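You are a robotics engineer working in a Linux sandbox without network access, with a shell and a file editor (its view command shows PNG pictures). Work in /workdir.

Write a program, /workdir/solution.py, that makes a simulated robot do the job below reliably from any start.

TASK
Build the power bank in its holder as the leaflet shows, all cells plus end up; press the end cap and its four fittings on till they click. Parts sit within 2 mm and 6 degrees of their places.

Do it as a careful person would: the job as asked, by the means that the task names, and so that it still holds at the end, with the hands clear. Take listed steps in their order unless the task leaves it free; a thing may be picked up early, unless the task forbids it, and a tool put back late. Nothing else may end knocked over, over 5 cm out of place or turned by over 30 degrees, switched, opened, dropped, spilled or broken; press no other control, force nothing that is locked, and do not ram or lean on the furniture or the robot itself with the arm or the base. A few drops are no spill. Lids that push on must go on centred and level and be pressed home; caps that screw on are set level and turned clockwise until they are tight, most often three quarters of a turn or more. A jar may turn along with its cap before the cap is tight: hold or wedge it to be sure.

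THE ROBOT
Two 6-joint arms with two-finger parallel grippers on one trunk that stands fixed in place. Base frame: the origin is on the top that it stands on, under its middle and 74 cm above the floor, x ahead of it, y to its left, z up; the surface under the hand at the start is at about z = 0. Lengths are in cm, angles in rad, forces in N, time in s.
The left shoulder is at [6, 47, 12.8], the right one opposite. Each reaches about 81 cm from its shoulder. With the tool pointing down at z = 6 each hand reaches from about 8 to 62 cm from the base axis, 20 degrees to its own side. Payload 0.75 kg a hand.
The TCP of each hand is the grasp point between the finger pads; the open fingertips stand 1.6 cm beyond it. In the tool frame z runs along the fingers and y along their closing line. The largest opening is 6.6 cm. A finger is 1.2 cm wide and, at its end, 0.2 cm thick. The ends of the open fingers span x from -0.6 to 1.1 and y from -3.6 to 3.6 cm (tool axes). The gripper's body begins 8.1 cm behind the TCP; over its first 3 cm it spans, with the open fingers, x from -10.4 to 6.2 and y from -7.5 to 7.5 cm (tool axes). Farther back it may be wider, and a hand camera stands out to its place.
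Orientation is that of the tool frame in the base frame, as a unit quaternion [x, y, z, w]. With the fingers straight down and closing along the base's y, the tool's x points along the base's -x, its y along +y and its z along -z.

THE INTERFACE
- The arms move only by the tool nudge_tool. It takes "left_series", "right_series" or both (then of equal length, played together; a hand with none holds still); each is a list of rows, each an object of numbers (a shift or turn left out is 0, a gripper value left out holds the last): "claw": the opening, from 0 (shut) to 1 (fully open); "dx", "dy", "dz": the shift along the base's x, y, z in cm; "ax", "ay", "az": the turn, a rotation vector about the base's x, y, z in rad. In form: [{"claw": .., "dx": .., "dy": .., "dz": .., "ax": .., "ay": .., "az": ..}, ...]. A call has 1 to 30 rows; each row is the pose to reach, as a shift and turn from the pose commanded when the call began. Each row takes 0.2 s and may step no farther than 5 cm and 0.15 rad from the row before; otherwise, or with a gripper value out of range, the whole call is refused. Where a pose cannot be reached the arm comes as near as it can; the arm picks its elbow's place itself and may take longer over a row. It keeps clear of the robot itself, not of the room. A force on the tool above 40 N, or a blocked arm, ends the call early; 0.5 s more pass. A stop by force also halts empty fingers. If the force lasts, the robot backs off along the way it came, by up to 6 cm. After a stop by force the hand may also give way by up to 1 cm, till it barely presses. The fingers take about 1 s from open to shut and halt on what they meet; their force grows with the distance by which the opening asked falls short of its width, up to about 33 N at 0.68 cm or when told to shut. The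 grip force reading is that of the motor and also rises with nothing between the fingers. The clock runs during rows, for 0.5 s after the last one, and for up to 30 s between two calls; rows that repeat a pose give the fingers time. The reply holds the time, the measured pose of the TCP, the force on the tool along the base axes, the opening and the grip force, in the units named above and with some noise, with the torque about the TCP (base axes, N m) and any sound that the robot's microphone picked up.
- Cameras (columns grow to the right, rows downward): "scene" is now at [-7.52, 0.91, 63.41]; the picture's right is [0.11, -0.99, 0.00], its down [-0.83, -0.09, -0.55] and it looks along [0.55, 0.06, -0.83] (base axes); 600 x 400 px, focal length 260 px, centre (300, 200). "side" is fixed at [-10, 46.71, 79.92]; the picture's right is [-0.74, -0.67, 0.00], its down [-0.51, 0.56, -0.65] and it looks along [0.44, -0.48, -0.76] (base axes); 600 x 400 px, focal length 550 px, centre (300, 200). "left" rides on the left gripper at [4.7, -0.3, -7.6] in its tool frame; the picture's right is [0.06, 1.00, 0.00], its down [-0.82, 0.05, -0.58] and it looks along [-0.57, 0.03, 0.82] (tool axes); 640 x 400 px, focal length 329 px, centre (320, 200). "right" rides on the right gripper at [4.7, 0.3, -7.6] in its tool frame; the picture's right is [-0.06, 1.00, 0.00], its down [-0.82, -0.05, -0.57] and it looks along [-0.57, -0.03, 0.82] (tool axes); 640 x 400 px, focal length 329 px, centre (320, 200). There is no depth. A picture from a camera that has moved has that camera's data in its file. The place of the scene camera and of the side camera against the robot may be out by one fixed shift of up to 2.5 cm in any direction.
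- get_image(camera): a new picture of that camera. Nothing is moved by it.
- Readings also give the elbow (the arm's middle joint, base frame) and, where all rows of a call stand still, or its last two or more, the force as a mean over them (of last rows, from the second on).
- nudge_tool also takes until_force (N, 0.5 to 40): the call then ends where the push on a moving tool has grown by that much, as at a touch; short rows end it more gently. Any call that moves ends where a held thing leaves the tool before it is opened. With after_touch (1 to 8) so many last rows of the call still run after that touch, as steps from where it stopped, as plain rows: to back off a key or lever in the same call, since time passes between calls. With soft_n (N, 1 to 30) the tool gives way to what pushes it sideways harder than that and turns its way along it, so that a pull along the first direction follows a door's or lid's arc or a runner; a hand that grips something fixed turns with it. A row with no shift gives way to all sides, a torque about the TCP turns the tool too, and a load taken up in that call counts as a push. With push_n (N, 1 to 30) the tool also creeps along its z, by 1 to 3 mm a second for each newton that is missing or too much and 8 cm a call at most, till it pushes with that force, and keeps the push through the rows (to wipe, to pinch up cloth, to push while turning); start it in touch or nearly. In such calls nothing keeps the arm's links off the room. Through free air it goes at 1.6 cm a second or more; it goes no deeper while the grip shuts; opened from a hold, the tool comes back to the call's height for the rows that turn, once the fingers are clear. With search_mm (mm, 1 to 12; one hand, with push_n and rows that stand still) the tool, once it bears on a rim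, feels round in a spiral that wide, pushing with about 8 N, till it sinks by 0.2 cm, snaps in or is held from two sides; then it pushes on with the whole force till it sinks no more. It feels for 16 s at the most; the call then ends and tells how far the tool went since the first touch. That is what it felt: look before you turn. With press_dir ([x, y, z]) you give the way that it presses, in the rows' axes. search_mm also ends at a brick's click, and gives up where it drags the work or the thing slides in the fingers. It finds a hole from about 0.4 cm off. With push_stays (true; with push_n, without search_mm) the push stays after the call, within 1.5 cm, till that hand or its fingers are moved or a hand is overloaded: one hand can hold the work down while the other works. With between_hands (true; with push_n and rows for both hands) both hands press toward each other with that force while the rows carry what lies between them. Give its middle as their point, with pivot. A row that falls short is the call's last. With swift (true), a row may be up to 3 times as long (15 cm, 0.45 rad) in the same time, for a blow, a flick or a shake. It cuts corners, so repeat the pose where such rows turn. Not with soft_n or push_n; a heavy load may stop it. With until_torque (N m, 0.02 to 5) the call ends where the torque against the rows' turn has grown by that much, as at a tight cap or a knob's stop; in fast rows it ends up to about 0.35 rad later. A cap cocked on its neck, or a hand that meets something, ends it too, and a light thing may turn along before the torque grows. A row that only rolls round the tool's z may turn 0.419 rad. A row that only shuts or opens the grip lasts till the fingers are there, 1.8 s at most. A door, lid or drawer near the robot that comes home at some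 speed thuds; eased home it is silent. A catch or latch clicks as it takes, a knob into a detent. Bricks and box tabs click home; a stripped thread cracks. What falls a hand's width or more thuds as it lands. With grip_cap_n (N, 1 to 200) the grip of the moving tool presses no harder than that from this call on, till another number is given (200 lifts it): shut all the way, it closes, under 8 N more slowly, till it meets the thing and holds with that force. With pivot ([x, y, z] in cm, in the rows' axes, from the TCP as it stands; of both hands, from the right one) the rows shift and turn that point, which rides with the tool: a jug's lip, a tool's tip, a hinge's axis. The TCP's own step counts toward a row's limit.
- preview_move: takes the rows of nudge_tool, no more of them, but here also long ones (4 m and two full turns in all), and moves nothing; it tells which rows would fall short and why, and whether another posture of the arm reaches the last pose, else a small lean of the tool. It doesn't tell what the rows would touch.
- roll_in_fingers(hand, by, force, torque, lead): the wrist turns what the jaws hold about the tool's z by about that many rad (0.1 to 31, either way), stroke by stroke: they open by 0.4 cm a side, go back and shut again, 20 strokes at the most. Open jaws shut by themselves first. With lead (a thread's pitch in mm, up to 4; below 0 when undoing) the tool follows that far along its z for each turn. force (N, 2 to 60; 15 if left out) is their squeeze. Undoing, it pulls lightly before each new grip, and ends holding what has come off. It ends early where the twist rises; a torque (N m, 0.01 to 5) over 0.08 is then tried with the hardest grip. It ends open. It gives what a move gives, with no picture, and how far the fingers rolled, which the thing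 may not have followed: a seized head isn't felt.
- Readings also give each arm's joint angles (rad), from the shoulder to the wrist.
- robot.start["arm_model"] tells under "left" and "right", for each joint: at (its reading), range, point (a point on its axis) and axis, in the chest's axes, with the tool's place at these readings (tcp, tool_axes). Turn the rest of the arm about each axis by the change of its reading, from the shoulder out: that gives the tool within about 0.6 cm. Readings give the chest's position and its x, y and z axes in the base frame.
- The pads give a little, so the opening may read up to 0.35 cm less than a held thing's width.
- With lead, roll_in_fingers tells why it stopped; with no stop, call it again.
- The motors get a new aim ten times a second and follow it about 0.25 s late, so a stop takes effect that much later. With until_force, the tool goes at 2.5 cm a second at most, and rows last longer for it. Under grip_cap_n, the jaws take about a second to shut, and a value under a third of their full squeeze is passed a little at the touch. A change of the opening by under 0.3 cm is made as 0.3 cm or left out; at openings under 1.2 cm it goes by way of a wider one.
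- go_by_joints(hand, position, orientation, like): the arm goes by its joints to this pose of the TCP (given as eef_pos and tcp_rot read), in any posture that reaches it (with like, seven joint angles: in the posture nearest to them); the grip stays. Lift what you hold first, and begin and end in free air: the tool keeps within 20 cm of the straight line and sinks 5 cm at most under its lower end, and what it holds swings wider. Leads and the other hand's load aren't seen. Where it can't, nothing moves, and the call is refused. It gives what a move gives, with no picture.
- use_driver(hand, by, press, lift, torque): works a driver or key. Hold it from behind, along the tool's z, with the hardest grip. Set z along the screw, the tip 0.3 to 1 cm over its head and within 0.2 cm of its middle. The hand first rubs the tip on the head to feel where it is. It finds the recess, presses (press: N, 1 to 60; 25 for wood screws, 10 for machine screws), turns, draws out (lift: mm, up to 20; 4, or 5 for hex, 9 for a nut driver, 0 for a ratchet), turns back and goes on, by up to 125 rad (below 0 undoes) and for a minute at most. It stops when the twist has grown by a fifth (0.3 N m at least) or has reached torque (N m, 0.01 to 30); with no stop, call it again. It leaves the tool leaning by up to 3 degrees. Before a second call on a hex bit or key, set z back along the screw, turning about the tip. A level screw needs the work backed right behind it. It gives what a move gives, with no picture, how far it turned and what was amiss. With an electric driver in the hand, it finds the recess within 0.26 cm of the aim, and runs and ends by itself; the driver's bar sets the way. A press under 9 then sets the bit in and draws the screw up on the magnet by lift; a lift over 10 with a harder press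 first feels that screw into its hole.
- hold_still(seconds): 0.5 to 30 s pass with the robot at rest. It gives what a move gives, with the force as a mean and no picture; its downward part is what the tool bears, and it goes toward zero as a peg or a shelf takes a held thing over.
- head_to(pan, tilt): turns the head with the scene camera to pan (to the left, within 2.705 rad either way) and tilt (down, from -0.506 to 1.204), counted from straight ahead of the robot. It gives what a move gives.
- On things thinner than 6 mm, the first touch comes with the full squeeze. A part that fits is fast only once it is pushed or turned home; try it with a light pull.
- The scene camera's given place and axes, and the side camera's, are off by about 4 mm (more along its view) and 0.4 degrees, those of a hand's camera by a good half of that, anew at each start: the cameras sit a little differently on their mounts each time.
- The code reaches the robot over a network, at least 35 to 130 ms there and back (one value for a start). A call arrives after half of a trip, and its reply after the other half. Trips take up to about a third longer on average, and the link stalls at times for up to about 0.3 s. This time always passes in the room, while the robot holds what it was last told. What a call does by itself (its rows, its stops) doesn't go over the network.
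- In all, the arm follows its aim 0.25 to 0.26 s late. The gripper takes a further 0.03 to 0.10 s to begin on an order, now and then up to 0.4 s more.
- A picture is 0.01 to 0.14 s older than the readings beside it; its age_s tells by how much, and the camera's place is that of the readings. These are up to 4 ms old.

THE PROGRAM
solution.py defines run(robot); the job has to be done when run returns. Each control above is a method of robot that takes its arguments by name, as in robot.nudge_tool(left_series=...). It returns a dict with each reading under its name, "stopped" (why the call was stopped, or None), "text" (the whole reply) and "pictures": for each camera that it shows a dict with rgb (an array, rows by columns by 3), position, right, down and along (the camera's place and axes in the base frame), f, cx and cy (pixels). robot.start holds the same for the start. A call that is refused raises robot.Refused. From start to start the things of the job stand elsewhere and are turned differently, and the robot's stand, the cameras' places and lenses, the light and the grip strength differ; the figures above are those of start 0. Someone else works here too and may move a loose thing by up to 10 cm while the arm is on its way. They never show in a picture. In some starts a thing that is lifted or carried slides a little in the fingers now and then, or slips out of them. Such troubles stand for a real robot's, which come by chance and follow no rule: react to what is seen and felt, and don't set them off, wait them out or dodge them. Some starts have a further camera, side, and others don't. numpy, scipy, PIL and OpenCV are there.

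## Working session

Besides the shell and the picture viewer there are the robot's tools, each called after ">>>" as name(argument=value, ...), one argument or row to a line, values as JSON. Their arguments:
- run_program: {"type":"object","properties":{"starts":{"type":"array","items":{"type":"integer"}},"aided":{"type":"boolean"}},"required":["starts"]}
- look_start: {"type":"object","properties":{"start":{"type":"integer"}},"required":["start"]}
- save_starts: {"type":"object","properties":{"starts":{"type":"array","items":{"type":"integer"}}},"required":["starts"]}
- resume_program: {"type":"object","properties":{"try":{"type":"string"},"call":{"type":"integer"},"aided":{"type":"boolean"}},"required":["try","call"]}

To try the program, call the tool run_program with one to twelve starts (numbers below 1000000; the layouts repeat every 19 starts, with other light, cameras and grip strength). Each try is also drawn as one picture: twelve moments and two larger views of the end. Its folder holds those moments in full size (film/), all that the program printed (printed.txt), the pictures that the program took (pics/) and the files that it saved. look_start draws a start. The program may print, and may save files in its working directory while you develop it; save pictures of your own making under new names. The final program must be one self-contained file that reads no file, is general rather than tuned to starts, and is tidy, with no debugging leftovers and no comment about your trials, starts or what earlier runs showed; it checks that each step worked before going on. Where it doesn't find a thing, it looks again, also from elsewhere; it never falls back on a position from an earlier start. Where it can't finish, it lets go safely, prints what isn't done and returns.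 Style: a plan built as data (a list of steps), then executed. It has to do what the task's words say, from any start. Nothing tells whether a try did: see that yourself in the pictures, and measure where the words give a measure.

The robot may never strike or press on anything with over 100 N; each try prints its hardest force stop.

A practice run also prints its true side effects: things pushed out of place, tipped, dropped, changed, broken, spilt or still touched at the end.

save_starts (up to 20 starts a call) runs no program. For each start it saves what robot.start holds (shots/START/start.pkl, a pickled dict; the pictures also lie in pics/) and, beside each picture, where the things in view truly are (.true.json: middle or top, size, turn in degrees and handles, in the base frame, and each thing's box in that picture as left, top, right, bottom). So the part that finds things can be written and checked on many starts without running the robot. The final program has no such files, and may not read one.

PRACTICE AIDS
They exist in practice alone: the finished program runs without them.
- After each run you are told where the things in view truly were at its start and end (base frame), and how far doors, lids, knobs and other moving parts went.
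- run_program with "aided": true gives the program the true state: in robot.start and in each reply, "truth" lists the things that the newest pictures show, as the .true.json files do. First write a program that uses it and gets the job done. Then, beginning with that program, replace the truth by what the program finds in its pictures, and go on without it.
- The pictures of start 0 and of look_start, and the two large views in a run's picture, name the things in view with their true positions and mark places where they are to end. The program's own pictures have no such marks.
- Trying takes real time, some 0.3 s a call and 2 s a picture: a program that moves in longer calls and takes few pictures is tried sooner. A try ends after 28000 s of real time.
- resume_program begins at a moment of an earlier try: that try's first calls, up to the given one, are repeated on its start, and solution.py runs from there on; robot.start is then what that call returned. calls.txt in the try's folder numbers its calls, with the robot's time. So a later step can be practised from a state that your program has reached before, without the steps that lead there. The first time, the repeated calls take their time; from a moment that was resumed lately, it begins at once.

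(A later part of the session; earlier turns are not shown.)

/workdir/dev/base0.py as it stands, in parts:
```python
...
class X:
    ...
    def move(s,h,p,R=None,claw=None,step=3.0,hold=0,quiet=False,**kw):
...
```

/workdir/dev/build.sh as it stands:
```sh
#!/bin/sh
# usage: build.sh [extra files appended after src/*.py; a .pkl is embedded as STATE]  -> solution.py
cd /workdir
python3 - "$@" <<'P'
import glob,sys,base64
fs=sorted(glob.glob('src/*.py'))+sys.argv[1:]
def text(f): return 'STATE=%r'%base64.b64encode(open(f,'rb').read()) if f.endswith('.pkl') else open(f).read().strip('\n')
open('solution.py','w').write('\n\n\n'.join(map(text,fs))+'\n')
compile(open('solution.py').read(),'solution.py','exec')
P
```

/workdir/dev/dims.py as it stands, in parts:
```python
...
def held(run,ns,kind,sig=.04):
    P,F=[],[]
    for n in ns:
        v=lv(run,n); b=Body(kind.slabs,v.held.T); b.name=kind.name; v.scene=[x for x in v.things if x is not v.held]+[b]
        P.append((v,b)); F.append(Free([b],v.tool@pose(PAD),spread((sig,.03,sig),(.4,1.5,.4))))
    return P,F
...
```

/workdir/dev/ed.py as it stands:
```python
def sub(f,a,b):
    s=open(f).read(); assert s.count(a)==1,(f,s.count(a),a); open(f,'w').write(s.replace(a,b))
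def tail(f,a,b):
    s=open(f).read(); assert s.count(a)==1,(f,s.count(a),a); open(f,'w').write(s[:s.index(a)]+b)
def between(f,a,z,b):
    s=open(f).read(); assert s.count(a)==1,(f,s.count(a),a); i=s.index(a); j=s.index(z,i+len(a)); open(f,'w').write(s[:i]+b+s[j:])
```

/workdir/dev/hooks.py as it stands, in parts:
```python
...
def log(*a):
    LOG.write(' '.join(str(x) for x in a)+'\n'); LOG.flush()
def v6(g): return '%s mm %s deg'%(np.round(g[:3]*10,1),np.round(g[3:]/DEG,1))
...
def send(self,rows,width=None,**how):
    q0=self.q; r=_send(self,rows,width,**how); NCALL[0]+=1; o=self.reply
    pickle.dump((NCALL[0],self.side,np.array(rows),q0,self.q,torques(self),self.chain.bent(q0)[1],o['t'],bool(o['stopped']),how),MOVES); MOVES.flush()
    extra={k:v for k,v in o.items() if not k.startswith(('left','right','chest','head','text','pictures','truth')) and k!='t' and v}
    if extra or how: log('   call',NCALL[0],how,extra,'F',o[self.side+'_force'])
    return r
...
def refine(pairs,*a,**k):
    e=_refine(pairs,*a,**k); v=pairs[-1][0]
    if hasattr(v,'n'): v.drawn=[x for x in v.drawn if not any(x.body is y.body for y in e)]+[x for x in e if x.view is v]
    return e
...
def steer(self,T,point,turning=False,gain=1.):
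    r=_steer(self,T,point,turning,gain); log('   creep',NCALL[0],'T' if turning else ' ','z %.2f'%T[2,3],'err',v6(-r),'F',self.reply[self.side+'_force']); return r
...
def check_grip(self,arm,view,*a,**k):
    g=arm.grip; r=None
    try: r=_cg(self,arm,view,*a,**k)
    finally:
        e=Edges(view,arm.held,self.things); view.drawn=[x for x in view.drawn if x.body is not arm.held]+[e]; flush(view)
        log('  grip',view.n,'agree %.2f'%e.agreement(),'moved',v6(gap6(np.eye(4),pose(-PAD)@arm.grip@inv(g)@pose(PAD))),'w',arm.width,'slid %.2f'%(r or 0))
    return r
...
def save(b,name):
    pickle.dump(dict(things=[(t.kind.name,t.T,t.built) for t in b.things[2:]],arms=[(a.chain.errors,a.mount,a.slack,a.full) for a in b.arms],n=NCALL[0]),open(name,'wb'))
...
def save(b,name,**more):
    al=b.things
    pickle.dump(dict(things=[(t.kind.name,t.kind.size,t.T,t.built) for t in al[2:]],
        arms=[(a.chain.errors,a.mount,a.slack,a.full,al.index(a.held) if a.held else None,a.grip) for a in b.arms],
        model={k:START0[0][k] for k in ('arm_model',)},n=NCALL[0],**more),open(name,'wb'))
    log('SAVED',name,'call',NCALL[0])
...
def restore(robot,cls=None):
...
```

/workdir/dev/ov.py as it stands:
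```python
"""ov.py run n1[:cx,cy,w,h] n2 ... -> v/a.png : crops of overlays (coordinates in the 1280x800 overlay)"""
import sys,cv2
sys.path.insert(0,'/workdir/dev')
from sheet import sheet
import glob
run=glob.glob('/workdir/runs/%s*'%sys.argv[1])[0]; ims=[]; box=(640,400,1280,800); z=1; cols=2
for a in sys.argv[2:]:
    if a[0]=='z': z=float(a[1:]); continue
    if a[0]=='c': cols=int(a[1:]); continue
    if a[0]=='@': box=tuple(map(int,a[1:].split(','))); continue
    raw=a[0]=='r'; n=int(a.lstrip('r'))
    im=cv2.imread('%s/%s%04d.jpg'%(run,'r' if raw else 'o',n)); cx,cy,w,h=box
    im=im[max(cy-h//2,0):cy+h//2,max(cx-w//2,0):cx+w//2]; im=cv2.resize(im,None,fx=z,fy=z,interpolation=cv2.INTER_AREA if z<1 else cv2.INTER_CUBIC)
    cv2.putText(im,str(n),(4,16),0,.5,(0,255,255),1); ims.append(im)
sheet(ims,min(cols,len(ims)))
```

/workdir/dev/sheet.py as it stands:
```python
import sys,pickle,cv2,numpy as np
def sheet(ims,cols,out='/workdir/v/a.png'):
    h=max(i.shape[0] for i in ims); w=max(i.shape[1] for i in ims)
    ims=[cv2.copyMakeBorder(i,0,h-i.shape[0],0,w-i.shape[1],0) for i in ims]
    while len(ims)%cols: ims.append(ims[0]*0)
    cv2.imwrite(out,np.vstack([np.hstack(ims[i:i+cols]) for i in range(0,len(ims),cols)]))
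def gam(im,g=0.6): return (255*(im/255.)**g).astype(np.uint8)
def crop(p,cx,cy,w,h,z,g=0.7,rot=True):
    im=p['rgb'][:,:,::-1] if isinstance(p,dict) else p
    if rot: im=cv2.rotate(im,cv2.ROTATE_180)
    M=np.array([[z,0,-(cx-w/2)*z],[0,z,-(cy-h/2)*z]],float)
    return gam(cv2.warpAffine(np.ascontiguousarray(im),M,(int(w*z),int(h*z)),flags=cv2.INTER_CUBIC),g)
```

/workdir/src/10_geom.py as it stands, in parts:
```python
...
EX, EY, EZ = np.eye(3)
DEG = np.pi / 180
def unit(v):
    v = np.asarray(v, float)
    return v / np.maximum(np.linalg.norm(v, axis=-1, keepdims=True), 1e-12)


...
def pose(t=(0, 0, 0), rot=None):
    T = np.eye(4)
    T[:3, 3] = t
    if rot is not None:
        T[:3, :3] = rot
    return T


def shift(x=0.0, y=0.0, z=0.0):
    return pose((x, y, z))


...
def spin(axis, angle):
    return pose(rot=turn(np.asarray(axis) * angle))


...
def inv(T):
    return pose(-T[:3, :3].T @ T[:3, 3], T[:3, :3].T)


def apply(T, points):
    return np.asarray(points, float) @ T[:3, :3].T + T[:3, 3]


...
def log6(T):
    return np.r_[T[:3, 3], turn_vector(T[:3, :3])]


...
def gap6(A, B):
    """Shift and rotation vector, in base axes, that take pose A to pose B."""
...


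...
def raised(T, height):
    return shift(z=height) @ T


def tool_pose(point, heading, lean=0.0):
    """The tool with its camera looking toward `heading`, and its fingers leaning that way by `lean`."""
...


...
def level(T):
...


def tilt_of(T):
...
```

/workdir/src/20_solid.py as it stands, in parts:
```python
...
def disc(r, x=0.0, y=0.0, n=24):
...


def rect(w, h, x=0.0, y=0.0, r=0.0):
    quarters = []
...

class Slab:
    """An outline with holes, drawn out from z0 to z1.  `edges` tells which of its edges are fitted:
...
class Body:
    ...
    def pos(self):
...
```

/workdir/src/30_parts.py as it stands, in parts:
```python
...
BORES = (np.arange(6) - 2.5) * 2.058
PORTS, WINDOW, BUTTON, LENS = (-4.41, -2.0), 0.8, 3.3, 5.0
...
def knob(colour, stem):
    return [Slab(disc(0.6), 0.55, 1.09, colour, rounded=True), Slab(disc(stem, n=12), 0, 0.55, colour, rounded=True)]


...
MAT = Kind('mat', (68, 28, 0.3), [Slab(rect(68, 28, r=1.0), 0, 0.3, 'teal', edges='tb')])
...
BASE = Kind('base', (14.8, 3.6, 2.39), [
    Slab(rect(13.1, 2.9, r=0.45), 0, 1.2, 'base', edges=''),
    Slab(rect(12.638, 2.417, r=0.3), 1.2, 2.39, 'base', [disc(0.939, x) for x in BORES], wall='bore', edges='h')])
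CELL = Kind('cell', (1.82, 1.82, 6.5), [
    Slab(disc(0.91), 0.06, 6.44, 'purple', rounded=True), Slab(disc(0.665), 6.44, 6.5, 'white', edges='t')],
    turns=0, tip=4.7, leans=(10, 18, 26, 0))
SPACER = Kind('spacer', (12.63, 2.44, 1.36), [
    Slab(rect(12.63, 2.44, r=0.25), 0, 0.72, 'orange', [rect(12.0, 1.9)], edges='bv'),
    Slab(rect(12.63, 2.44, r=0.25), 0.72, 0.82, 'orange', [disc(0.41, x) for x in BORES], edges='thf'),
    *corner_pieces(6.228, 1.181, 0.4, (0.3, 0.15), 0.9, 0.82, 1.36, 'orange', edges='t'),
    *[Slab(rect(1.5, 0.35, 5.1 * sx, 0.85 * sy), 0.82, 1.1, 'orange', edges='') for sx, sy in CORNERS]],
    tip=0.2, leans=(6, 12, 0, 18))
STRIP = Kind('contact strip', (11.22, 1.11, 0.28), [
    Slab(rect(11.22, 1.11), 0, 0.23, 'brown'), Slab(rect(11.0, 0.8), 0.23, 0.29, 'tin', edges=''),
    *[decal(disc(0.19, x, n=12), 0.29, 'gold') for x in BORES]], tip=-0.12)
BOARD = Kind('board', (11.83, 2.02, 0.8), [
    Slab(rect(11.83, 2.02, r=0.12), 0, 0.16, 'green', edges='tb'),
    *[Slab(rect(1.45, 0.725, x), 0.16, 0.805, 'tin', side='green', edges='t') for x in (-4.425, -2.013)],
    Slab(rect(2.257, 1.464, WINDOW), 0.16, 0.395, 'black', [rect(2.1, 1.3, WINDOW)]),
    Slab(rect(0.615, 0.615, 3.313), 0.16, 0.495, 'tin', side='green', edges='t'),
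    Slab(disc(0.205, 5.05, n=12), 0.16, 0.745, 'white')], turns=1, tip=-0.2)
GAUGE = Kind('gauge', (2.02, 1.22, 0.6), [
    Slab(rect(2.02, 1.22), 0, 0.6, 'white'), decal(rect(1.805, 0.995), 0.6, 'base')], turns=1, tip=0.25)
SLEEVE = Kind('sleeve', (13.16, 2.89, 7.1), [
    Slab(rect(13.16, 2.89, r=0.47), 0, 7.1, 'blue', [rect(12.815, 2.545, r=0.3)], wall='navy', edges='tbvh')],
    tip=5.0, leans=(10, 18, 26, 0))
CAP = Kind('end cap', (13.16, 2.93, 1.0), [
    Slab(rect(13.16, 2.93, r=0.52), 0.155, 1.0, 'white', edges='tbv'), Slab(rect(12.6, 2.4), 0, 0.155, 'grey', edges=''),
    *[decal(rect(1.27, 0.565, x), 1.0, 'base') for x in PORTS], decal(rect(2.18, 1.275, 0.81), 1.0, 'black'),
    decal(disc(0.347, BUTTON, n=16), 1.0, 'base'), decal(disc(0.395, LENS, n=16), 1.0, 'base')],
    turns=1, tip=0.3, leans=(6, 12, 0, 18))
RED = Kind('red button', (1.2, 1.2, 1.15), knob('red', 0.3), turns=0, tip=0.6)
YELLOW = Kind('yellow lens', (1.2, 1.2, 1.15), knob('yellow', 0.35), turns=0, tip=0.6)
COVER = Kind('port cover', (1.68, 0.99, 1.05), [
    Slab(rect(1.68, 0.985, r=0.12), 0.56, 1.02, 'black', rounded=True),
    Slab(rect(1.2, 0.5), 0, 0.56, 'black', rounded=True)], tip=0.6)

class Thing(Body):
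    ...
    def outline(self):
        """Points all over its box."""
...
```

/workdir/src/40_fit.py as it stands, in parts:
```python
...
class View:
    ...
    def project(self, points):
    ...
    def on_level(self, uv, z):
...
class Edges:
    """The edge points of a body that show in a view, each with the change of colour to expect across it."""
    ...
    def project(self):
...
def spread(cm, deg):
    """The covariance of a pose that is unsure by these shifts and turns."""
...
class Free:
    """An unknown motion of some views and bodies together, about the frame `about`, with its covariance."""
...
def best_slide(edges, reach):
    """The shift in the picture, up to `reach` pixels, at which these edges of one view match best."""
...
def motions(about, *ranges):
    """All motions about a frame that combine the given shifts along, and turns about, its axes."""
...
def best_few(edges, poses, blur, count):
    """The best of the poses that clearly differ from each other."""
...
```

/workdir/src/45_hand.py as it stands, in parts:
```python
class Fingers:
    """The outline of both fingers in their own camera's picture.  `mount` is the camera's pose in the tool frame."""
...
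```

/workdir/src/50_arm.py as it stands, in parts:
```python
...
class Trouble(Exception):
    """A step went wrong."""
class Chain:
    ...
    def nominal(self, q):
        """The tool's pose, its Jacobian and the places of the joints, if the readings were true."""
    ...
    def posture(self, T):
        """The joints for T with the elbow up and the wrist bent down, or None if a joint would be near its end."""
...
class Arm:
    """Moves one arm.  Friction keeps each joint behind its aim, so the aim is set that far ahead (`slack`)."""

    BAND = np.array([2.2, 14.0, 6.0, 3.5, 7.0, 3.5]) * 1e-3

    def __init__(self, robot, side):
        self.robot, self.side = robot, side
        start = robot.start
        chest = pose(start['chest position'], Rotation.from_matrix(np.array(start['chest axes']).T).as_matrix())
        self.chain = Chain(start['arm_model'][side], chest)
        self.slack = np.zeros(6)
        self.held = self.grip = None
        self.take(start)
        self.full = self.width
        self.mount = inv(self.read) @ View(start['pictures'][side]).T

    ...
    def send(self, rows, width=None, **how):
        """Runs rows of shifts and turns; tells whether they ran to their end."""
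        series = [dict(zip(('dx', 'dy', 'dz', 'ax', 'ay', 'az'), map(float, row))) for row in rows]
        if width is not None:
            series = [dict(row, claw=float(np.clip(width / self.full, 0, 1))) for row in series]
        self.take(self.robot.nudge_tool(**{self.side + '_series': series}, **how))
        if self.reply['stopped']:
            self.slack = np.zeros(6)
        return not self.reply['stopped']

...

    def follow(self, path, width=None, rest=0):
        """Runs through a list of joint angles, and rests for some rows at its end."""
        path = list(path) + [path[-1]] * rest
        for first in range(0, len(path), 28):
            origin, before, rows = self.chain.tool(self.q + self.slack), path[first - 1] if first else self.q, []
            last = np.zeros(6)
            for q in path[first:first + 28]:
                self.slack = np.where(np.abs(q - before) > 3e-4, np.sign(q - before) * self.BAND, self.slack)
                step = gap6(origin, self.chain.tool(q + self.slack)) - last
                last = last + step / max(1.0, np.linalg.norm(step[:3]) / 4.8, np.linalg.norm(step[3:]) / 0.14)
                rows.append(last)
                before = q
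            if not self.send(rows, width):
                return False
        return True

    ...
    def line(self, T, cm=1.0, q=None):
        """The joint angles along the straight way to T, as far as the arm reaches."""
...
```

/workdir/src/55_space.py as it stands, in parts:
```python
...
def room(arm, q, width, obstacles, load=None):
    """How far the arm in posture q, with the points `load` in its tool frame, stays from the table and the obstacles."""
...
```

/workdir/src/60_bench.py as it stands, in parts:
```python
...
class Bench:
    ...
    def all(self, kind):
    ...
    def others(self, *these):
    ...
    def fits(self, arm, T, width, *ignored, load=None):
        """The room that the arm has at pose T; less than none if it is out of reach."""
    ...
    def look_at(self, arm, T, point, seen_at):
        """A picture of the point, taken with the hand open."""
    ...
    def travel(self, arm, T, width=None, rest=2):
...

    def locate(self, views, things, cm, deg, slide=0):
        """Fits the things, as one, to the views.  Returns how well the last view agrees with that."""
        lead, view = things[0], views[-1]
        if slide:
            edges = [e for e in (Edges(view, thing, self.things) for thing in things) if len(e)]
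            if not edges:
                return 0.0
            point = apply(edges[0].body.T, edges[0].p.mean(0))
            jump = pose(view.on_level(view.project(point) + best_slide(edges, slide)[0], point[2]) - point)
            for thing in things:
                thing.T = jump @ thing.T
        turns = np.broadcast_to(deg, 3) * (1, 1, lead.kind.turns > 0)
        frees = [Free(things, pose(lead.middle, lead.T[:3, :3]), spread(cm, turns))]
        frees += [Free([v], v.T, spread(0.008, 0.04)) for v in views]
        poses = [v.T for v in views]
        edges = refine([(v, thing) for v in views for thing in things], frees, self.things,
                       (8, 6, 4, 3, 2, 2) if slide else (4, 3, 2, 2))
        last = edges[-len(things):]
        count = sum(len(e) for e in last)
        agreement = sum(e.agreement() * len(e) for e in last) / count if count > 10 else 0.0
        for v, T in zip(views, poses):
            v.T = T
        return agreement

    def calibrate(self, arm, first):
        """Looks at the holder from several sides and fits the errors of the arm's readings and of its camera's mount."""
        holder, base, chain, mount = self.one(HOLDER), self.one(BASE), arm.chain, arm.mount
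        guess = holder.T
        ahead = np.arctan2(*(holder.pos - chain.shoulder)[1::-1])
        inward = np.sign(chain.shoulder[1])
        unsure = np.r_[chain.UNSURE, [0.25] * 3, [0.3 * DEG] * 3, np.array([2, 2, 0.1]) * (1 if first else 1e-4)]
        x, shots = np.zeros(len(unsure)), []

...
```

```bash
cd /workdir && python3 - <<'P'
import sys; sys.path.insert(0,'dev')
from ed import *
sub('src/30_parts.py',"return [Slab(disc(0.6), 0.55, 1.09, colour, rounded=True), Slab(disc(stem, n=12), 0, 0.55, colour, rounded=True)]",
 "return [Slab(disc(0.59), 0.51, 1.04, colour, rounded=True), Slab(disc(stem, n=12), 0, 0.51, colour, rounded=True)]")
sub('src/30_parts.py',"Slab(rect(1.68, 0.985, r=0.12), 0.56, 1.02, 'black', rounded=True),\n    Slab(rect(1.2, 0.5), 0, 0.56, 'black', rounded=True)], tip=0.6)",
 "Slab(rect(1.68, 0.98, r=0.12), 0.56, 1.01, 'black', rounded=True),\n    Slab(rect(1.18, 0.5), 0, 0.56, 'black', rounded=True)], tip=0.65)")
sub('src/30_parts.py',"knob('red', 0.3), turns=0, tip=0.6)","knob('red', 0.3), turns=0, tip=0.65)")
sub('src/30_parts.py',"knob('yellow', 0.35), turns=0, tip=0.6)","knob('yellow', 0.35), turns=0, tip=0.65)")
sub('src/30_parts.py',"0.6, 'base')], turns=1, tip=0.25)","0.6, 'base')], turns=1, tip=0.33)")
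sub('src/30_parts.py',"for x in BORES]], tip=-0.12)","for x in BORES]], turns=1, tip=-0.06)")
sub('src/30_parts.py',"turns=1, tip=-0.2)","turns=1, tip=-0.15)")

f='src/50_arm.py'
sub(f,"""        self.held = self.grip = None
""","""        self.held = self.grip = None
        self.clicked = False
""")
sub(f,"""        if self.reply['stopped']:
            self.slack""","""        self.clicked |= any(sound in str(self.reply.get('heard')) for sound in ('snap', 'click'))
        if self.reply['stopped']:
            self.slack""")
sub(f,"""    def follow(self""",'''    def relax(self):
        """Takes the slack out of the aim, so that the arm does not creep on."""
        row, self.slack = -self.chain.nominal(self.q)[1] @ self.slack, np.zeros(6)
        self.send([row])

    def press(self):
        """Leans straight down, 3 N harder each time, till it clicks; then eases off."""
        J = self.chain.nominal(self.q)[1]
        row, count = -3 * J @ (J[2] * self.GIVE), 0
        while count < 16 and not self.clicked and self.reply[self.side + '_force'][2] < 34:
            if not self.send([row]):
                return
            count += 1
        if count:
            self.send(np.linspace(0, -count * row, 5)[1:])

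    def follow(self''')
sub(f,"""    BAND = np.array([2.2, 14.0, 6.0, 3.5, 7.0, 3.5]) * 1e-3
""","""    BAND = np.array([2.2, 14.0, 6.0, 3.5, 7.0, 3.5]) * 1e-3
    GIVE = np.array([0, 5.0, 5.0, 0, 20.0, 0]) * 1e-5  # rad for each N cm
""")

f='src/60_bench.py'
between(f,"    def locate(self","    def calibrate",'''    def locate(self, views, things, cm, deg, slide=0):
        """Fits the things, as one, to the views.  Returns how well the views agree with that."""
        lead, view = things[0], views[-1]
        if slide:
            edges = [e for e in (Edges(view, thing, self.things) for thing in things) if len(e)]
            if not edges:
                return 0.0
            point = apply(edges[0].body.T, edges[0].p.mean(0))
            jump = pose(view.on_level(view.project(point) + best_slide(edges, slide)[0], point[2]) - point)
            for thing in things:
                thing.T = jump @ thing.T
        turns = np.broadcast_to(deg, 3) * (1, 1, lead.kind.turns > 0)
        frees = [Free(things, pose(lead.middle, lead.T[:3, :3]), spread(cm, turns))]
        frees += [Free([v], v.T, spread(0.008, 0.04)) for v in views]
        poses = [v.T for v in views]
        edges = refine([(v, thing) for v in views for thing in things], frees, self.things,
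                       (8, 6, 4, 3, 2, 2) if slide else (4, 3, 2, 2))
        count = sum(len(e) for e in edges)
        agreement = sum(e.agreement() * len(e) for e in edges) / count if count > 10 else 0.0
        for v, T in zip(views, poses):
            v.T = T
        return agreement

''')
P
cat > src/80_skills.py <<'P'
# ---------------------------------------------------------------- picking and placing

PAD = np.array([0.42, 0.0, 1.1])
TIPS = Fingers.RIM[1:3]
LOOKS = (-3.5, 2.5, 9.0), (-2.5, -2.0, 6.5)
MISSES = np.array([(0, 0), (0, 0), (1, 0), (-1, 0), (0, 1), (0, -1), (0, 0), (1, 1), (-1, -1), (1, -1), (-1, 1)]) * 0.05


def grasp(kind, heading, lean):
    """The tool's pose in the frame of an upright part that it grips."""
    rot = tool_pose((0, 0, 0), heading, lean)
    tips, pad = apply(rot, TIPS), apply(rot, PAD)
    return pose((-pad[0], -pad[1], kind.tip - tips[:, 2].min())) @ rot


@dataclass
class Move:
    """How a thing is carried: `hold` is the tool's pose in the thing's frame, `turn` the thing's pose in that of
    its goal, `span` its width between the fingers and `gap` how much wider they open."""
    arm: Arm
    thing: Thing
    hold: np.ndarray
    turn: np.ndarray
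    span: float
    gap: float

    def tool_for(self, goal):
        return goal @ self.turn @ inv(self.arm.grip)


class Builder(Bench):

    def support(self, step):
        return [thing for kind in step.on for thing in self.all(kind) if thing.built]

    def goal(self, step):
        return self.support(step)[0].T @ shift(*step.at)

    def choose(self, things, goal):
        """The best way to bring one of the things to the goal."""
        best, best_score = None, -np.inf
        for thing in things:
            kind = thing.kind
            for arm in self.arms:
                away = 0.0 if goal[:3, 0] @ (goal[:3, 3] - arm.chain.shoulder) > 0 else np.pi
                turns = np.arange(kind.turns or 12) * 2 * np.pi / (kind.turns or 12)
                for rank, lean in enumerate(kind.leans):
                    at_goal = goal @ grasp(kind, away, lean * DEG)
                    q = arm.chain.posture(raised(at_goal, 4.5))
                    if q is None or self.fits(arm, at_goal, kind.size[1], *self.things[2:]) < 0:
                        continue
                    for turn in turns:
                        hold = grasp(kind, away + turn, lean * DEG)
                        T = thing.T @ hold
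                        p = arm.chain.posture(T)
                        if p is None or arm.chain.posture(raised(T, 3.5)) is None:
                            continue
                        for gap in (1.4, 0.7):
                            space = room(arm, p, kind.size[1] + gap, self.others(thing, *self.all(MAT)))
                            score = (min(space, 0.8) * 3 + gap - 0.4 * rank + 4 * min(q[2], 0.9) + 3 * min(p[2], 0.9)
                                     - 0.5 * abs(p[5] + 0.3) - 2 * max(p[4] - 1.9, 0))
                            if space > -0.05 and score > best_score:
                                best, best_score = Move(arm, thing, hold, spin(EZ, -turn), kind.size[1], gap), score
        return best

    @staticmethod
    def lower(arm, T, point, heights, across, along, radius):
        """Comes down in steps to the last height over T, and starts anew until all that lies within `radius` of
        the point is off by less than `across` sideways and `along` in height."""
        for attempt in range(5):
            if attempt:
                arm.follow(arm.line(raised(T, heights[0] + 0.9), 0.6))
                arm.follow(arm.line(raised(T, heights[0] + 0.4), 0.6))
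            error = arm.error(T, point)
            for k, height in enumerate(heights):
                askew = max(abs(error[5]) * radius / 0.02, np.linalg.norm(error[3:]) / (0.55 * DEG)) > 1
                error = arm.steer(raised(T, height), point, k == 0 or askew and k < len(heights) - 1, 1 if k < 2 else 0.7)
            if max((np.hypot(*error[:2]) + radius * abs(error[5])) / across, abs(error[2]) / along) < 1 + 0.2 * attempt:
                return

    @staticmethod
    def sink(arm, T, point, depth):
        """Goes down toward T till the point gets no lower.  Returns how high over T it rests, and how far the
        aim has gone on beyond that."""
        error, stalls, owed = arm.error(T, point), 0, 0.0
        height = -error[2]
        while stalls < 2 and height > -0.35:
            guided = not stalls and 0.9 < height < depth - 0.6
            stride = 0.5 if guided else 0.2
            askew = guided and height > 2 and np.linalg.norm(error[3:]) > 0.8 * DEG
            error = arm.steer(raised(T, height - stride), point, askew, 0.5)
            height -= stride + error[2]
            stalls, owed = (stalls + 1, owed - error[2]) if -error[2] > 0.7 * stride else (0, max(-error[2], 0))
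        return height, owed

    def pick(self, move):
        arm, thing = move.arm, move.thing
        views = []
        for k, seen_at in enumerate(LOOKS):
            T = thing.T @ move.hold
            views.append(self.look_at(arm, T, apply(T, PAD), seen_at))
            if self.locate(views, [thing], (0.5, 0.5, 0.06), (0.5, 0.5, 6), slide=(25, 0)[k]) < 0.55:
                raise Trouble('the %s is not where it was' % thing.kind.name)
        T = thing.T @ move.hold
        self.travel(arm, raised(T, 3.4), move.span + move.gap, rest=0)
        arm.follow(arm.line(raised(T, 2.3), 0.6), rest=1)
        views.append(arm.view())
        self.locate(views, [thing], (0.3, 0.3, 0.06), (0.5, 0.5, 3))
        if Edges(views[-1], thing, self.things).agreement() < 0.4:
            raise Trouble('the %s is not where it was' % thing.kind.name)
        self.lower(arm, thing.T @ move.hold, PAD, (1.7, 1.0, 0.45, 0), 0.16, 0.05 + 0.04 * thing.kind.size[2], 1.0)
        arm.relax()
        arm.jaws(0)
        if abs(arm.width - move.span + 0.15) > 0.4:
            raise Trouble('the fingers missed the %s' % thing.kind.name)
        grip = inv(arm.T) @ thing.T
        grip[1, 3] -= apply(grip, apply(move.hold, PAD) * (1, 0, 1))[1]
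        arm.held, arm.grip, arm.settled = thing, grip, grip
        arm.follow(arm.line(raised(arm.T, 4.0), 0.8), rest=2)
        self.check_grip(arm, arm.view())

    def check_grip(self, arm, view):
        """Measures how the thing sits in the fingers.  One picture tells little about its range, so that is taken
        from how it sat before, unless it has slid."""
        thing, about, camera = arm.held, arm.T @ pose(PAD), view.T
        before, ray = arm.T @ arm.settled, unit(apply(about, (0, 0, 0)) - view.pos)
        unsure = spread(0, 0) + block_diag(np.outer(ray, ray) * (0.2 / max(thing.kind.size)) ** 2, np.zeros((3, 3)))

        def fit(T, cm, deg):
            thing.T = T
            frees = [Free([thing], about, spread((cm, 0.02, 1.5 * cm), (0.4, deg, 0.4))), Free([view], pose(view.pos), unsure)]
            agreement = refine([(view, thing)], frees, self.things, (6, 4, 3, 2))[0].agreement()
            view.T = camera
            return agreement, thing.T

        agreement, T = fit(before, 0.05, 2.5)
        if agreement < 0.8:
            thing.T = before
            slid = motions(about, np.arange(-1.05, 1.1, 0.15), 0, np.arange(-0.6, 1.7, 0.15), 0, np.arange(-20, 21, 2) * DEG, 0)
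            for guess in best_few(Edges(view, thing, self.things), slid @ before, 2.5, 5):
                agreement, T = max((agreement + 0.02, T), fit(guess, 0.2, 5), key=lambda found: found[0])
        thing.T, arm.grip = T, inv(arm.T) @ T
        if agreement < 0.5:
            raise Trouble('the %s has slipped in the fingers' % thing.kind.name)
        if np.linalg.norm(apply(T, thing.outline()) - apply(before, thing.outline()), axis=1).max() > 0.2:
            arm.settled = arm.grip

    def aim(self, move, step):
        """Measures the held thing against its place from both sides and from right above.  Returns the tool's goal."""
        arm, support, views = move.arm, self.support(step), []
        top = max(t.pos[2] + t.kind.size[2] for t in self.things if t.built)
        clear = max(top - self.goal(step)[2, 3] + 1.2, step.depth + 2.0)
        beside = pose(support[0].T[:3, :3] @ (step.beside, 0, 0))

        def measure():
            views.append(arm.view())
            self.check_grip(arm, views[-1])
            return self.locate(views, support, 0.1, (0.05, 0.05, 0.4), slide=10 * (len(views) == 1))

        for back, aside in ((4.0, 3.5), (2.0, -3.5)):
            T = move.tool_for(self.goal(step))
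            options = [raised(pose(unit(T[:3, 0] * (1, 1, 0)) * (back + more) + T[:3, 1] * aside * part) @ T, clear)
                       for more, part in ((0, 1), (2, 1), (2, 0.6))]
            T = next((T for T in options if self.fits(arm, T, arm.width, load=apply(arm.grip, arm.held.outline())) > 0.8), None)
            if T is not None:
                self.travel(arm, T)
                measure()
        T = beside @ move.tool_for(self.goal(step))
        self.travel(arm, raised(T, clear), rest=0)
        arm.follow(arm.line(raised(T, step.depth + 2.0), 0.7), rest=1)
        if measure() < 0.4:
            raise Trouble('the place for the %s cannot be seen' % step.kind.name)
        return move.tool_for(self.goal(step))

    def insert(self, move, step):
        """Brings the held thing down to its seat, again and again if it lands on the rim."""
        arm, kind = move.arm, step.kind
        for miss in MISSES:
            T = pose(self.goal(step)[:3, :2] @ miss) @ self.aim(move, step)
            foot, arm.clicked = arm.grip[:3, 3], False
            self.lower(arm, raised(T, step.depth), foot, (1.4, 1.0, 0.7, 0.45, 0.2), 0.06, 0.25, kind.size[0] / 2 * (kind.turns > 0))
            height, owed = self.sink(arm, T, foot, step.depth)
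            seated = height < min(0.6 * step.depth, 0.35)
            if step.click and seated:
                arm.press()
            arm.send([(0, 0, owed, 0, 0, 0)])
            if arm.clicked if step.click else seated:
                return
            arm.follow(arm.line(raised(T, step.depth + 2.2), 0.6))
        raise Trouble('the %s does not go in' % kind.name)

    def release(self, move):
        arm = move.arm
        arm.held = None
        arm.jaws(move.span + 0.8)
        arm.follow(arm.line(raised(arm.T, 3.0), 0.8))

    def inspect(self, move, step):
        """Looks whether the thing sits at its place."""
        arm, thing, T, views = move.arm, move.thing, self.goal(step) @ move.turn @ move.hold, []
        thing.T = self.goal(step) @ move.turn
        for seen_at in LOOKS:
            views.append(self.look_at(arm, T, apply(T, PAD), seen_at))
            agreement = self.locate(views, [thing, *self.support(step)], 0.1, (0.05, 0.05, 0.4), slide=10 * (len(views) == 1))
            agreement = self.locate(views, [thing], 0.2, 3)
        self.locate(views, self.support(step), 0.05, (0.05, 0.05, 0.3))
        goal = self.goal(step) @ move.turn
        off = np.linalg.norm(thing.middle - apply(goal, (0, 0, thing.kind.size[2] / 2)))
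        thing.built = agreement > 0.55 and off < step.play and np.linalg.norm(gap6(goal, thing.T)[3:]) < 3.5 * DEG
        if thing.built:
            thing.T = level(thing.T @ inv(move.turn))
        return thing.built
P
cat > src/90_plan.py <<'P'
# ---------------------------------------------------------------- the plan

@dataclass
class Step:
    """A part goes to `at` in the frame of the first of the parts `on`, guided over the last `depth` of its way down.
    It comes down `beside` that place while a neighbour is in the way, and may end off by `play`."""
    kind: Kind
    on: tuple
    at: tuple
    depth: float
    click: bool = False
    beside: float = 0.0
    play: float = 0.18


PLAN = [*[Step(CELL, (BASE,), (x, 0, 0.4), 2.0, beside=-0.4, play=0.35) for x in BORES[::-1]],
        Step(SPACER, (BASE, CELL), (0, 0, 6.25), 0.7, play=0.22),
        Step(STRIP, (SPACER,), (0, 0, 0.84), 0.55),
        Step(BOARD, (SPACER, STRIP), (0, 0, 1.1), 0.3),
        Step(GAUGE, (BOARD,), (WINDOW, 0, 0.16), 0.25, play=0.13),
        Step(SLEEVE, (SPACER, BOARD, GAUGE), (0, 0, -5.0), 6.4, play=0.25),
        Step(CAP, (SLEEVE,), (0, 0, 6.95), 0.4, True),
        Step(RED, (CAP,), (BUTTON, 0, 0.47), 0.55, True),
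        Step(YELLOW, (CAP,), (LENS, 0, 0.47), 0.55, True),
        *[Step(COVER, (CAP,), (x, 0, 0.47), 0.55, True) for x in PORTS]]
P
cat > dev/x_lib.py <<'P'
_sink=Builder.sink
def sink(arm,T,point,depth):
    e0=-arm.error(T,point); r=_sink(arm,T,point,depth); log('  SINK',NCALL[0],'from',v6(e0),'rests %.2f owed %.2f'%r,'now',v6(-arm.error(T,point))); return r
Builder.sink=staticmethod(sink)
_press=Arm.press
def press(self):
    T=self.T; n=NCALL[0]; _press(self); log('  PRESS',NCALL[0]-n-1,'steps, clicked',self.clicked,v6(gap6(T,self.T)))
Arm.press=press
_relax=Arm.relax
def relax(self):
    T=self.T; _relax(self); log('  relax',v6(gap6(T,self.T)))
Arm.relax=relax
_jaws=Arm.jaws
def jaws(self,w):
    T=self.T; _jaws(self,w); log('  jaws',v6(gap6(T,self.T)),'w',self.width)
Arm.jaws=jaws
_inspect=Builder.inspect
def inspect(self,m,step):
    r=_inspect(self,m,step); g=self.goal(step)@(np.eye(4) if r else m.turn); log('RESULT',step.kind.name,r,v6(log6(inv(g)@m.thing.T))); return r
Builder.inspect=inspect
def capture(b,m,step,offs):
    arm=m.arm; k=step.kind
    for o in offs:
        T=pose(b.goal(step)[:3,:2]@o)@b.aim(m,step); foot=arm.grip[:3,3]; arm.clicked=False
        b.lower(arm, raised(T, step.depth), foot, (1.4, 1.0, 0.7, 0.45, 0.2), 0.06, 0.25, k.size[0] / 2 * (k.turns > 0))
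        h,owed=b.sink(arm,T,foot,step.depth); log('CAPTURE',k.name,o,'h %.2f'%h,'at',np.round(apply(inv(b.goal(step)),arm.held.pos)*10,1),arm.clicked)
        arm.send([(0,0,owed,0,0,0)])
        if arm.clicked: return True
        arm.follow(arm.line(raised(T,step.depth+2.2),.6))
def start_step(b,i):
    step=PLAN[i]
    m=b.choose([t for t in b.all(step.kind) if not t.built and tilt_of(t.T)<.3],b.goal(step))
    log('STEP',i,step.kind.name,NCALL[0],m.arm.side,m.thing.pos,'gap',m.gap,'lean %.0f'%(180-tilt_of(m.hold)/DEG),'time %.0f cpu %.0f'%(time.time()-T0,time.process_time()))
    b.pick(m); log('  tips in part',apply(inv(m.arm.grip),TIPS)[:,2]); return m
def do(b,i,offs=(),m=None):
    step=PLAN[i]; m=m or start_step(b,i)
    save(b,'a%d.pkl'%i,move=(m.arm.side,m.hold,m.turn,m.span,m.gap))
    if not capture(b,m,step,offs): b.insert(m,step)
    b.release(m); b.inspect(m,step); m.thing.built=True; save(b,'s%d.pkl'%i)
def held_move(b,s):
    arm=[a for a in b.arms if a.side==s['move'][0]][0]; arm.settled=arm.grip; return Move(arm,arm.held,*s['move'][1:])
P
cat > dev/x_r.py <<'P'
def run(robot):
    b,s=restore(robot)
    try:
        O=[(0,0),(.08,0),(-.08,0),(0,.08),(0,-.08)]
        do(b,9,O); do(b,10); do(b,11); do(b,12,O[1:]); do(b,13); do(b,14,O[1:])
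    except Exception:
        log(traceback.format_exc()); print('failed')
P
sed -i "s/,'slid %.2f'%(r or 0))/)/" dev/hooks.py
sed -i "s/        self.held = self.grip = None/        self.held = self.grip = self.settled = None/" src/50_arm.py
dev/build.sh dev/hooks.py dev/x_lib.py dev/x_r.py runs/021_start18/s8.pkl && echo ok
```

```text
ok
```

>>> resume_program(
  try="021_start18",
  call=601,
)

```text
start 18: the program ran to its end; ended at 943 s after 281 calls; force stops 0; side effects: pb lid is still touched; picture: runs/023_start18/film.png
truly, at the start (base frame, cm): purple cell middle [22.5, 20.5, 3.6], turned -54.0 degrees; purple cell middle [12.7, 14.3, 3.3], turned 128.0 degrees; purple cell middle [17.1, -0.3, 3.3], turned 57.0 degrees; purple cell middle [47.6, 32.0, 3.6], turned -130.0 degrees; purple cell middle [32.0, 16.0, 3.9], turned -90.0 degrees; purple cell middle [32.0, 11.8, 3.9], turned -90.0 degrees; orange cell spacer middle [41.3, 29.6, 1.0], turned 81.0 degrees; contact strip middle [45.8, 23.5, 1.1], turned -92.0 degrees; green charge board middle [39.8, 7.5, 1.4], turned -88.0 degrees; charge gauge middle [45.8, 7.5, 1.3], turned -90.0 degrees; blue aluminium sleeve middle [49.0, -9.7, 3.8], turned 90.0 degrees; white end cap middle [37.8, -21.5, 1.5], turned -90.0 degrees; rubber port cover middle [20.9, -10.8, 0.6], turned -94.0 degrees; rubber port cover middle [22.1, 3.2, 0.9], turned -94.0 degrees; red power button middle [15.9, 6.9, 0.6], turned 95.0 degrees; power bank base middle [30.3, -1.5, 2.3], turned -90.0 degrees
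truly, at the end (base frame, cm): purple cell middle [30.4, 1.5, 4.7], turned -61.0 degrees; purple cell middle [30.4, 3.6, 4.7], turned 119.0 degrees; purple cell middle [30.4, -6.7, 4.7], turned 62.0 degrees; purple cell middle [30.4, -4.6, 4.7], turned 178.0 degrees; purple cell middle [30.4, -2.6, 4.7], turned -119.0 degrees; purple cell middle [30.4, -0.5, 4.7], turned -118.0 degrees; orange cell spacer middle [30.4, -1.5, 8.0], turned 90.0 degrees; green charge board middle [30.3, -1.5, 8.9], turned -90.0 degrees; charge gauge middle [30.3, -2.3, 8.9], turned -90.0 degrees; blue aluminium sleeve middle [30.4, -1.5, 6.0], turned 90.0 degrees; white end cap middle [30.5, -1.4, 11.9], turned -90.0 degrees; rubber port cover middle [20.9, -10.8, 0.6], turned -94.0 degrees; rubber port cover middle [22.1, 3.2, 0.9], turned -94.0 degrees; red power button middle [15.9, 6.9, 0.6], turned 95.0 degrees; yellow torch lens middle [12.3, -1.0, 0.6], turned -127.0 degrees; power bank base middle [30.4, -1.5, 2.3], turned -90.0 degrees
failed
```

```bash
cd /workdir && grep -v "creep" runs/023_start18/log.txt | cut -c1-190
```

```text
STEP 9 gauge 602 left [45.8  7.5  1. ] gap 1.4 lean 12 time 140 cpu 1
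  locate 604 gauge agree 0.97 moved [-1.  -4.6 -0. ] mm [ 0.   0.  -0.1] deg at [45.7   7.04  1.  ] tilt 0.0
  locate 606 gauge agree 0.94 moved [-0.3  0.6  0.5] mm [ 0.   0.  -0.4] deg at [45.67  7.1   1.04] tilt 0.0
  locate 609 gauge agree 0.97 moved [-0.   0.3  0.1] mm [0.1 0.  0. ] deg at [45.67  7.13  1.06] tilt 0.2
  relax [ 0.1 -0.1  0. ] mm [-0.  0. -0.] deg
  jaws [-0.6  0.4  0.5] mm [ 0.2  0.2 -0. ] deg w 1.06
  grip 629 agree 0.97 moved [-0.5  0.1 -0.6] mm [-0.  -0.2  0.1] deg w 1.06
  tips in part [0.39 0.6 ]
SAVED a9.pkl call 629
  grip 631 agree 0.98 moved [-0. -0. -0.] mm [ 0.   0.1 -0. ] deg w 1.06
  locate 631 board agree 0.84 moved [-0.4  0.4 -0.3] mm [-0.  -0.   0.1] deg at [30.09 -1.95  8.39] tilt 0.0
  grip 633 agree 0.98 moved [ 0.  0. -0.] mm [-0.  0.  0.] deg w 1.06
  locate 633 board agree 0.65 moved [0.4 0.1 0.5] mm [0. 0. 0.] deg at [30.13 -1.94  8.43] tilt 0.0
  grip 636 agree 0.93 moved [-0.  -0.   0.1] mm [ 0.  -0.1 -0. ] deg w 1.06
  locate 636 board agree 0.72 moved [ 0.   0.1 -0.1] mm [-0.  0. -0.] deg at [30.13 -1.93  8.43] tilt 0.0
  SINK 647 from [-0.2  0.2  4.2] mm [-0.2  0.1  0.6] deg rests -0.04 owed 0.45 now [ 0.9 -0.8 -0.4] mm [-0.9  0.   0.8] deg
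CAPTURE gauge (0, 0) h -0.04 at [ 0.8  0.9 -0.4] False
  grip 651 agree 0.98 moved [-0.1 -0.  -0.1] mm [-0.   1.2 -0. ] deg w 1.06
  locate 651 board agree 0.67 moved [ 0.5 -0.7 -0.5] mm [-0.  -0.  -0.2] deg at [30.18 -2.    8.37] tilt 0.0
  grip 653 agree 0.99 moved [-0. -0.  0.] mm [-0.  -0.1 -0. ] deg w 1.06
  locate 653 board agree 0.82 moved [0.3 0.2 0.3] mm [ 0. -0.  0.] deg at [30.21 -1.97  8.4 ] tilt 0.0
  grip 656 agree 0.96 moved [-0. -0.  0.] mm [ 0. -0. -0.] deg w 1.06
  locate 656 board agree 0.86 moved [-0.1  0.1  0.1] mm [-0.   0.  -0.1] deg at [30.2  -1.96  8.41] tilt 0.0
  SINK 666 from [ 0.2 -0.1  6.1] mm [-0.3 -0.3  0.2] deg rests 0.02 owed 0.39 now [ 0.1 -0.3  0.2] mm [-0.9 -0.7  0.2] deg
CAPTURE gauge (0.08, 0) h 0.02 at [1.1 0.1 0.2] False
  grip 670 agree 0.98 moved [ 0.  0. -0.] mm [-0.   0.2  0. ] deg w 1.06
  locate 670 board agree 0.61 moved [-0.7  0.7 -0.4] mm [-0. -0.  0.] deg at [30.14 -1.89  8.37] tilt 0.0
  grip 672 agree 0.99 moved [-0.  0.  0.] mm [-0.  -0.1  0. ] deg w 1.06
  locate 672 board agree 0.68 moved [0.6 0.4 0.6] mm [0.  0.  0.3] deg at [30.2  -1.85  8.43] tilt 0.0
  grip 675 agree 0.93 moved [-0. -0.  0.] mm [ 0.1 -0.  -0.1] deg w 1.06
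  locate 675 board agree 0.76 moved [-0.1  0.1 -0.1] mm [0. 0. 0.] deg at [30.19 -1.85  8.42] tilt 0.0
  SINK 685 from [-0.2  0.3  4. ] mm [-0.1 -0.2 -0.2] deg rests -0.03 owed 0.42 now [-0.1 -0.5 -0.3] mm [-1.2 -0.8  0. ] deg
CAPTURE gauge (-0.08, 0) h -0.03 at [-0.3 -0.1 -0.3] False
  grip 689 agree 0.98 moved [ 0.   0.  -0.1] mm [-0.1  0.1  0. ] deg w 1.06
  locate 689 board agree 0.59 moved [ 0.1 -1.4 -0.5] mm [-0.  -0.  -0.3] deg at [30.2  -1.99  8.37] tilt 0.0
  grip 691 agree 0.99 moved [-0.  0.  0.] mm [ 0.  -0.1  0. ] deg w 1.06
  locate 691 board agree 0.74 moved [0.  0.1 0.1] mm [-0.   0.  -0.1] deg at [30.2  -1.99  8.38] tilt 0.0
  grip 694 agree 0.91 moved [-0. -0.  0.] mm [ 0.1 -0.1 -0.1] deg w 1.06
  locate 694 board agree 0.79 moved [-0.1  0.1  0. ] mm [-0.   0.  -0.1] deg at [30.19 -1.98  8.39] tilt 0.0
  SINK 718 from [-0.3  0.2  6.4] mm [-0.3 -0.5 -0.1] deg rests 0.03 owed 0.43 now [ 0.9 -0.7  0.3] mm [-0.8 -0.8  0.2] deg
CAPTURE gauge (0, 0.08) h 0.03 at [0.7 1.7 0.3] False
  grip 722 agree 0.98 moved [-0.   0.  -0.2] mm [ 0.   0.9 -0. ] deg w 1.06
  locate 722 board agree 0.68 moved [-0.6  1.   0. ] mm [-0. -0. -0.] deg at [30.13 -1.88  8.39] tilt 0.0
  grip 724 agree 0.99 moved [-0.  0.  0.] mm [-0. -0.  0.] deg w 1.06
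  locate 724 board agree 0.74 moved [0.5 0.2 0.4] mm [-0.   0.   0.3] deg at [30.18 -1.85  8.43] tilt 0.0
  grip 727 agree 0.86 moved [-0.  -0.1  0. ] mm [ 0.  -0.1 -0.1] deg w 1.06
  locate 727 board agree 0.79 moved [-0.   0.1 -0. ] mm [ 0.  0. -0.] deg at [30.17 -1.84  8.43] tilt 0.0
  SINK 752 from [-0.4  0.4  4.4] mm [-0.4 -0.   0.6] deg rests -0.02 owed 0.45 now [ 0.8 -1.1 -0.2] mm [-1.1 -0.5  0.7] deg
CAPTURE gauge (0, -0.08) h -0.02 at [ 1.1  0.  -0.2] False
  grip 756 agree 0.98 moved [-0.1  0.  -0.1] mm [-0.1  1.   0.1] deg w 1.06
  locate 756 board agree 0.84 moved [-0.8 -0.2 -0.1] mm [-0.   0.  -0.1] deg at [30.1  -1.86  8.42] tilt 0.0
  grip 758 agree 0.99 moved [ 0.  0. -0.] mm [ 0. -0.  0.] deg w 1.06
  locate 758 board agree 0.82 moved [ 0.1  0.2 -0. ] mm [0. 0. 0.] deg at [30.1  -1.84  8.42] tilt 0.0
  grip 761 agree 0.86 moved [ 0. -0. -0.] mm [-0.   0.2 -0. ] deg w 1.06
  locate 761 board agree 0.84 moved [ 0.   0.  -0.1] mm [-0.   0.   0.1] deg at [30.11 -1.84  8.41] tilt 0.0
  SINK 785 from [ 0.4 -0.4  5.6] mm [-0.3 -0.6  0. ] deg rests -0.00 owed 0.51 now [ 0.3 -1.  -0. ] mm [-0.9 -1.   0.1] deg
  jaws [-0.2  0.8 -0. ] mm [ 0.2 -0.  -0.1] deg w 2.09
  locate 790 gauge agree 0.96 moved [ 0.  -1.1 -0.5] mm [-0.   0.  -0.2] deg at [30.11 -2.75  8.52] tilt 0.0
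  locate 790 gauge agree 1.00 moved [-0.  -0.4  0.1] mm [ 0.2 -0.2  0.2] deg at [30.1  -2.78  8.52] tilt 0.2
  locate 792 gauge agree 0.93 moved [0.  0.3 0.5] mm [-0. -0.  0.] deg at [30.11 -2.76  8.57] tilt 0.2
  locate 792 gauge agree 1.00 moved [-0.2  0.   0.1] mm [-0.  -0.3 -0. ] deg at [30.09 -2.75  8.58] tilt 0.4
  locate 792 board agree 0.90 moved [0.1 0.  0. ] mm [-0.   0.   0.1] deg at [30.12 -1.92  8.4 ] tilt 0.1
RESULT gauge True [ 0.3 -0.2  0.2] mm [0.  0.1 0.2] deg
SAVED s9.pkl call 792
STEP 10 sleeve 792 right [49.   -9.7   0.25] gap 1.4 lean 10 time 385 cpu 7
  locate 795 sleeve agree 0.82 moved [-2.9 -3.5  0. ] mm [ 0.  -0.1 -0.7] deg at [ 48.71 -10.05   0.25] tilt 0.1
  locate 797 sleeve agree 0.81 moved [ 0.4 -0.7  0.3] mm [-0.3 -0.1  0.1] deg at [ 48.75 -10.12   0.28] tilt 0.3
  locate 800 sleeve agree 0.86 moved [ 0.1 -0.2  0.3] mm [-0. -0. -0.] deg at [ 48.76 -10.13   0.31] tilt 0.3
  relax [-0.8 -0.3 -2.4] mm [ 0.   0.2 -0. ] deg
  jaws [-0.  -0.1  0.1] mm [ 0. -0.  0.] deg w 2.81
  grip 808 agree 0.86 moved [ 0.1  0.  -0.3] mm [ 0.2 -0.2  0.1] deg w 2.81
  tips in part [4.71 4.89]
SAVED a10.pkl call 808
  grip 810 agree 0.84 moved [-0.1 -0.1 -0.1] mm [ 0.   0.2 -0.1] deg w 2.81
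  locate 810 spacer agree 0.97 moved [ 0.2  0.9 -0.1] mm [ 0.   0.  -0.2] deg at [30.17 -1.85  7.33] tilt 0.0
  grip 812 agree 0.82 moved [0.1 0.  0.1] mm [ 0.  -0.1  0. ] deg w 2.81
  locate 812 spacer agree 0.47 moved [-0.2 -0.4  0.6] mm [ 0.  0. -0.] deg at [30.15 -1.88  7.39] tilt 0.0
  grip 815 agree 0.85 moved [ 0.  0. -0.] mm [-0.1  0.   0. ] deg w 2.81
  locate 815 spacer agree 0.69 moved [-0.3 -0.2 -0.9] mm [ 0.  -0.   0.2] deg at [30.12 -1.9   7.3 ] tilt 0.0
  SINK 853 from [-0.4 -0.1 65.2] mm [-0.2 -0.3  0.1] deg rests 0.15 owed 0.36 now [0.8 1.5 1.5] mm [ 0.5 -0.7 -0.4] deg
  jaws [-0.6 -0.7 -0.5] mm [-0.2  0.1  0. ] deg w 3.72
  locate 858 sleeve agree 0.74 moved [-0.   0.3  0.6] mm [-0.  -0.  -0.4] deg at [30.12 -1.87  2.36] tilt 0.0
  locate 858 sleeve agree 0.94 moved [-0.2  1.1  0.1] mm [-0.1  0.2 -0.1] deg at [30.11 -1.76  2.37] tilt 0.2
  locate 860 sleeve agree 0.83 moved [ 0.4 -0.2  0.5] mm [-0.   0.   0.1] deg at [30.14 -1.78  2.42] tilt 0.2
  locate 860 sleeve agree 0.94 moved [ 0.  -0.1  0.1] mm [-0.1  0.  -0.1] deg at [30.14 -1.79  2.43] tilt 0.3
  locate 860 spacer agree 0.78 moved [-0.1  0.1 -0.2] mm [-0.   0.   0.1] deg at [30.15 -1.88  7.39] tilt 0.0
RESULT sleeve True [-0.9 -0.   0.4] mm [ 0.   0.  -0.2] deg
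SAVED s10.pkl call 860
STEP 11 end cap 860 right [ 37.8 -21.5   1. ] gap 1.4 lean 6 time 469 cpu 11
  locate 862 end cap agree 0.99 moved [-3.  -3.4  0.9] mm [ 0.2  0.1 -0.4] deg at [ 37.5  -21.84   1.09] tilt 0.3
  locate 864 end cap agree 0.99 moved [ 0.3 -0.3  0.5] mm [-0.2 -0.   0. ] deg at [ 37.53 -21.87   1.14] tilt 0.1
  locate 867 end cap agree 0.99 moved [ 0.  -0.1 -0. ] mm [-0. -0.  0.] deg at [ 37.53 -21.88   1.14] tilt 0.1
  relax [-0.7 -0.2 -0.6] mm [-0.1  0.2  0.1] deg
  jaws [-0.1  0.4  0.1] mm [-0.   0.  -0.1] deg w 2.77
  grip 875 agree 0.98 moved [-0.  -0.1  0. ] mm [ 0.2 -0.1  0.1] deg w 2.77
  tips in part [0.33 0.44]
SAVED a11.pkl call 875
  grip 877 agree 0.95 moved [ 0. -0. -0.] mm [ 0. -0.  0.] deg w 2.77
  locate 877 sleeve agree 0.97 moved [0.6 0.3 0.2] mm [-0. -0. -0.] deg at [30.21 -1.76  2.45] tilt 0.0
  grip 879 agree 0.97 moved [-0.  0. -0.] mm [-0.1  0.  -0. ] deg w 2.77
  locate 879 sleeve agree 0.69 moved [-0.4 -0.3  1.1] mm [-0.   0.  -0.2] deg at [30.17 -1.78  2.56] tilt 0.0
  grip 882 agree 0.92 moved [-0.  -0.   0.1] mm [-0.  -0.1 -0. ] deg w 2.77
  locate 882 sleeve agree 0.32 moved [ 0.5  0.3 -0.4] mm [0.  0.  0.4] deg at [30.22 -1.76  2.51] tilt 0.0
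Traceback (most recent call last):
  File "solution.py", line 1441, in run
    do(b,9,O); do(b,10); do(b,11); do(b,12,O[1:]); do(b,13); do(b,14,O[1:])
                         ~~^^^^^^
  File "solution.py", line 1431, in do
    if not capture(b,m,step,offs): b.insert(m,step)
                                   ~~~~~~~~^^^^^^^^
  File "solution.py", line 1231, in insert
    T = pose(self.goal(step)[:3, :2] @ miss) @ self.aim(move, step)
                                               ~~~~~~~~^^^^^^^^^^^^
  File "solution.py", line 1224, in aim
    raise Trouble('the place for the %s cannot be seen' % step.kind.name)
<run_path>.Trouble: the place for the end cap cannot be seen
```

```bash
cd /workdir && python3 dev/ov.py 023 @640,500,640,600 c3 877 879 882 810 812 815
```

```text
(no output)
```

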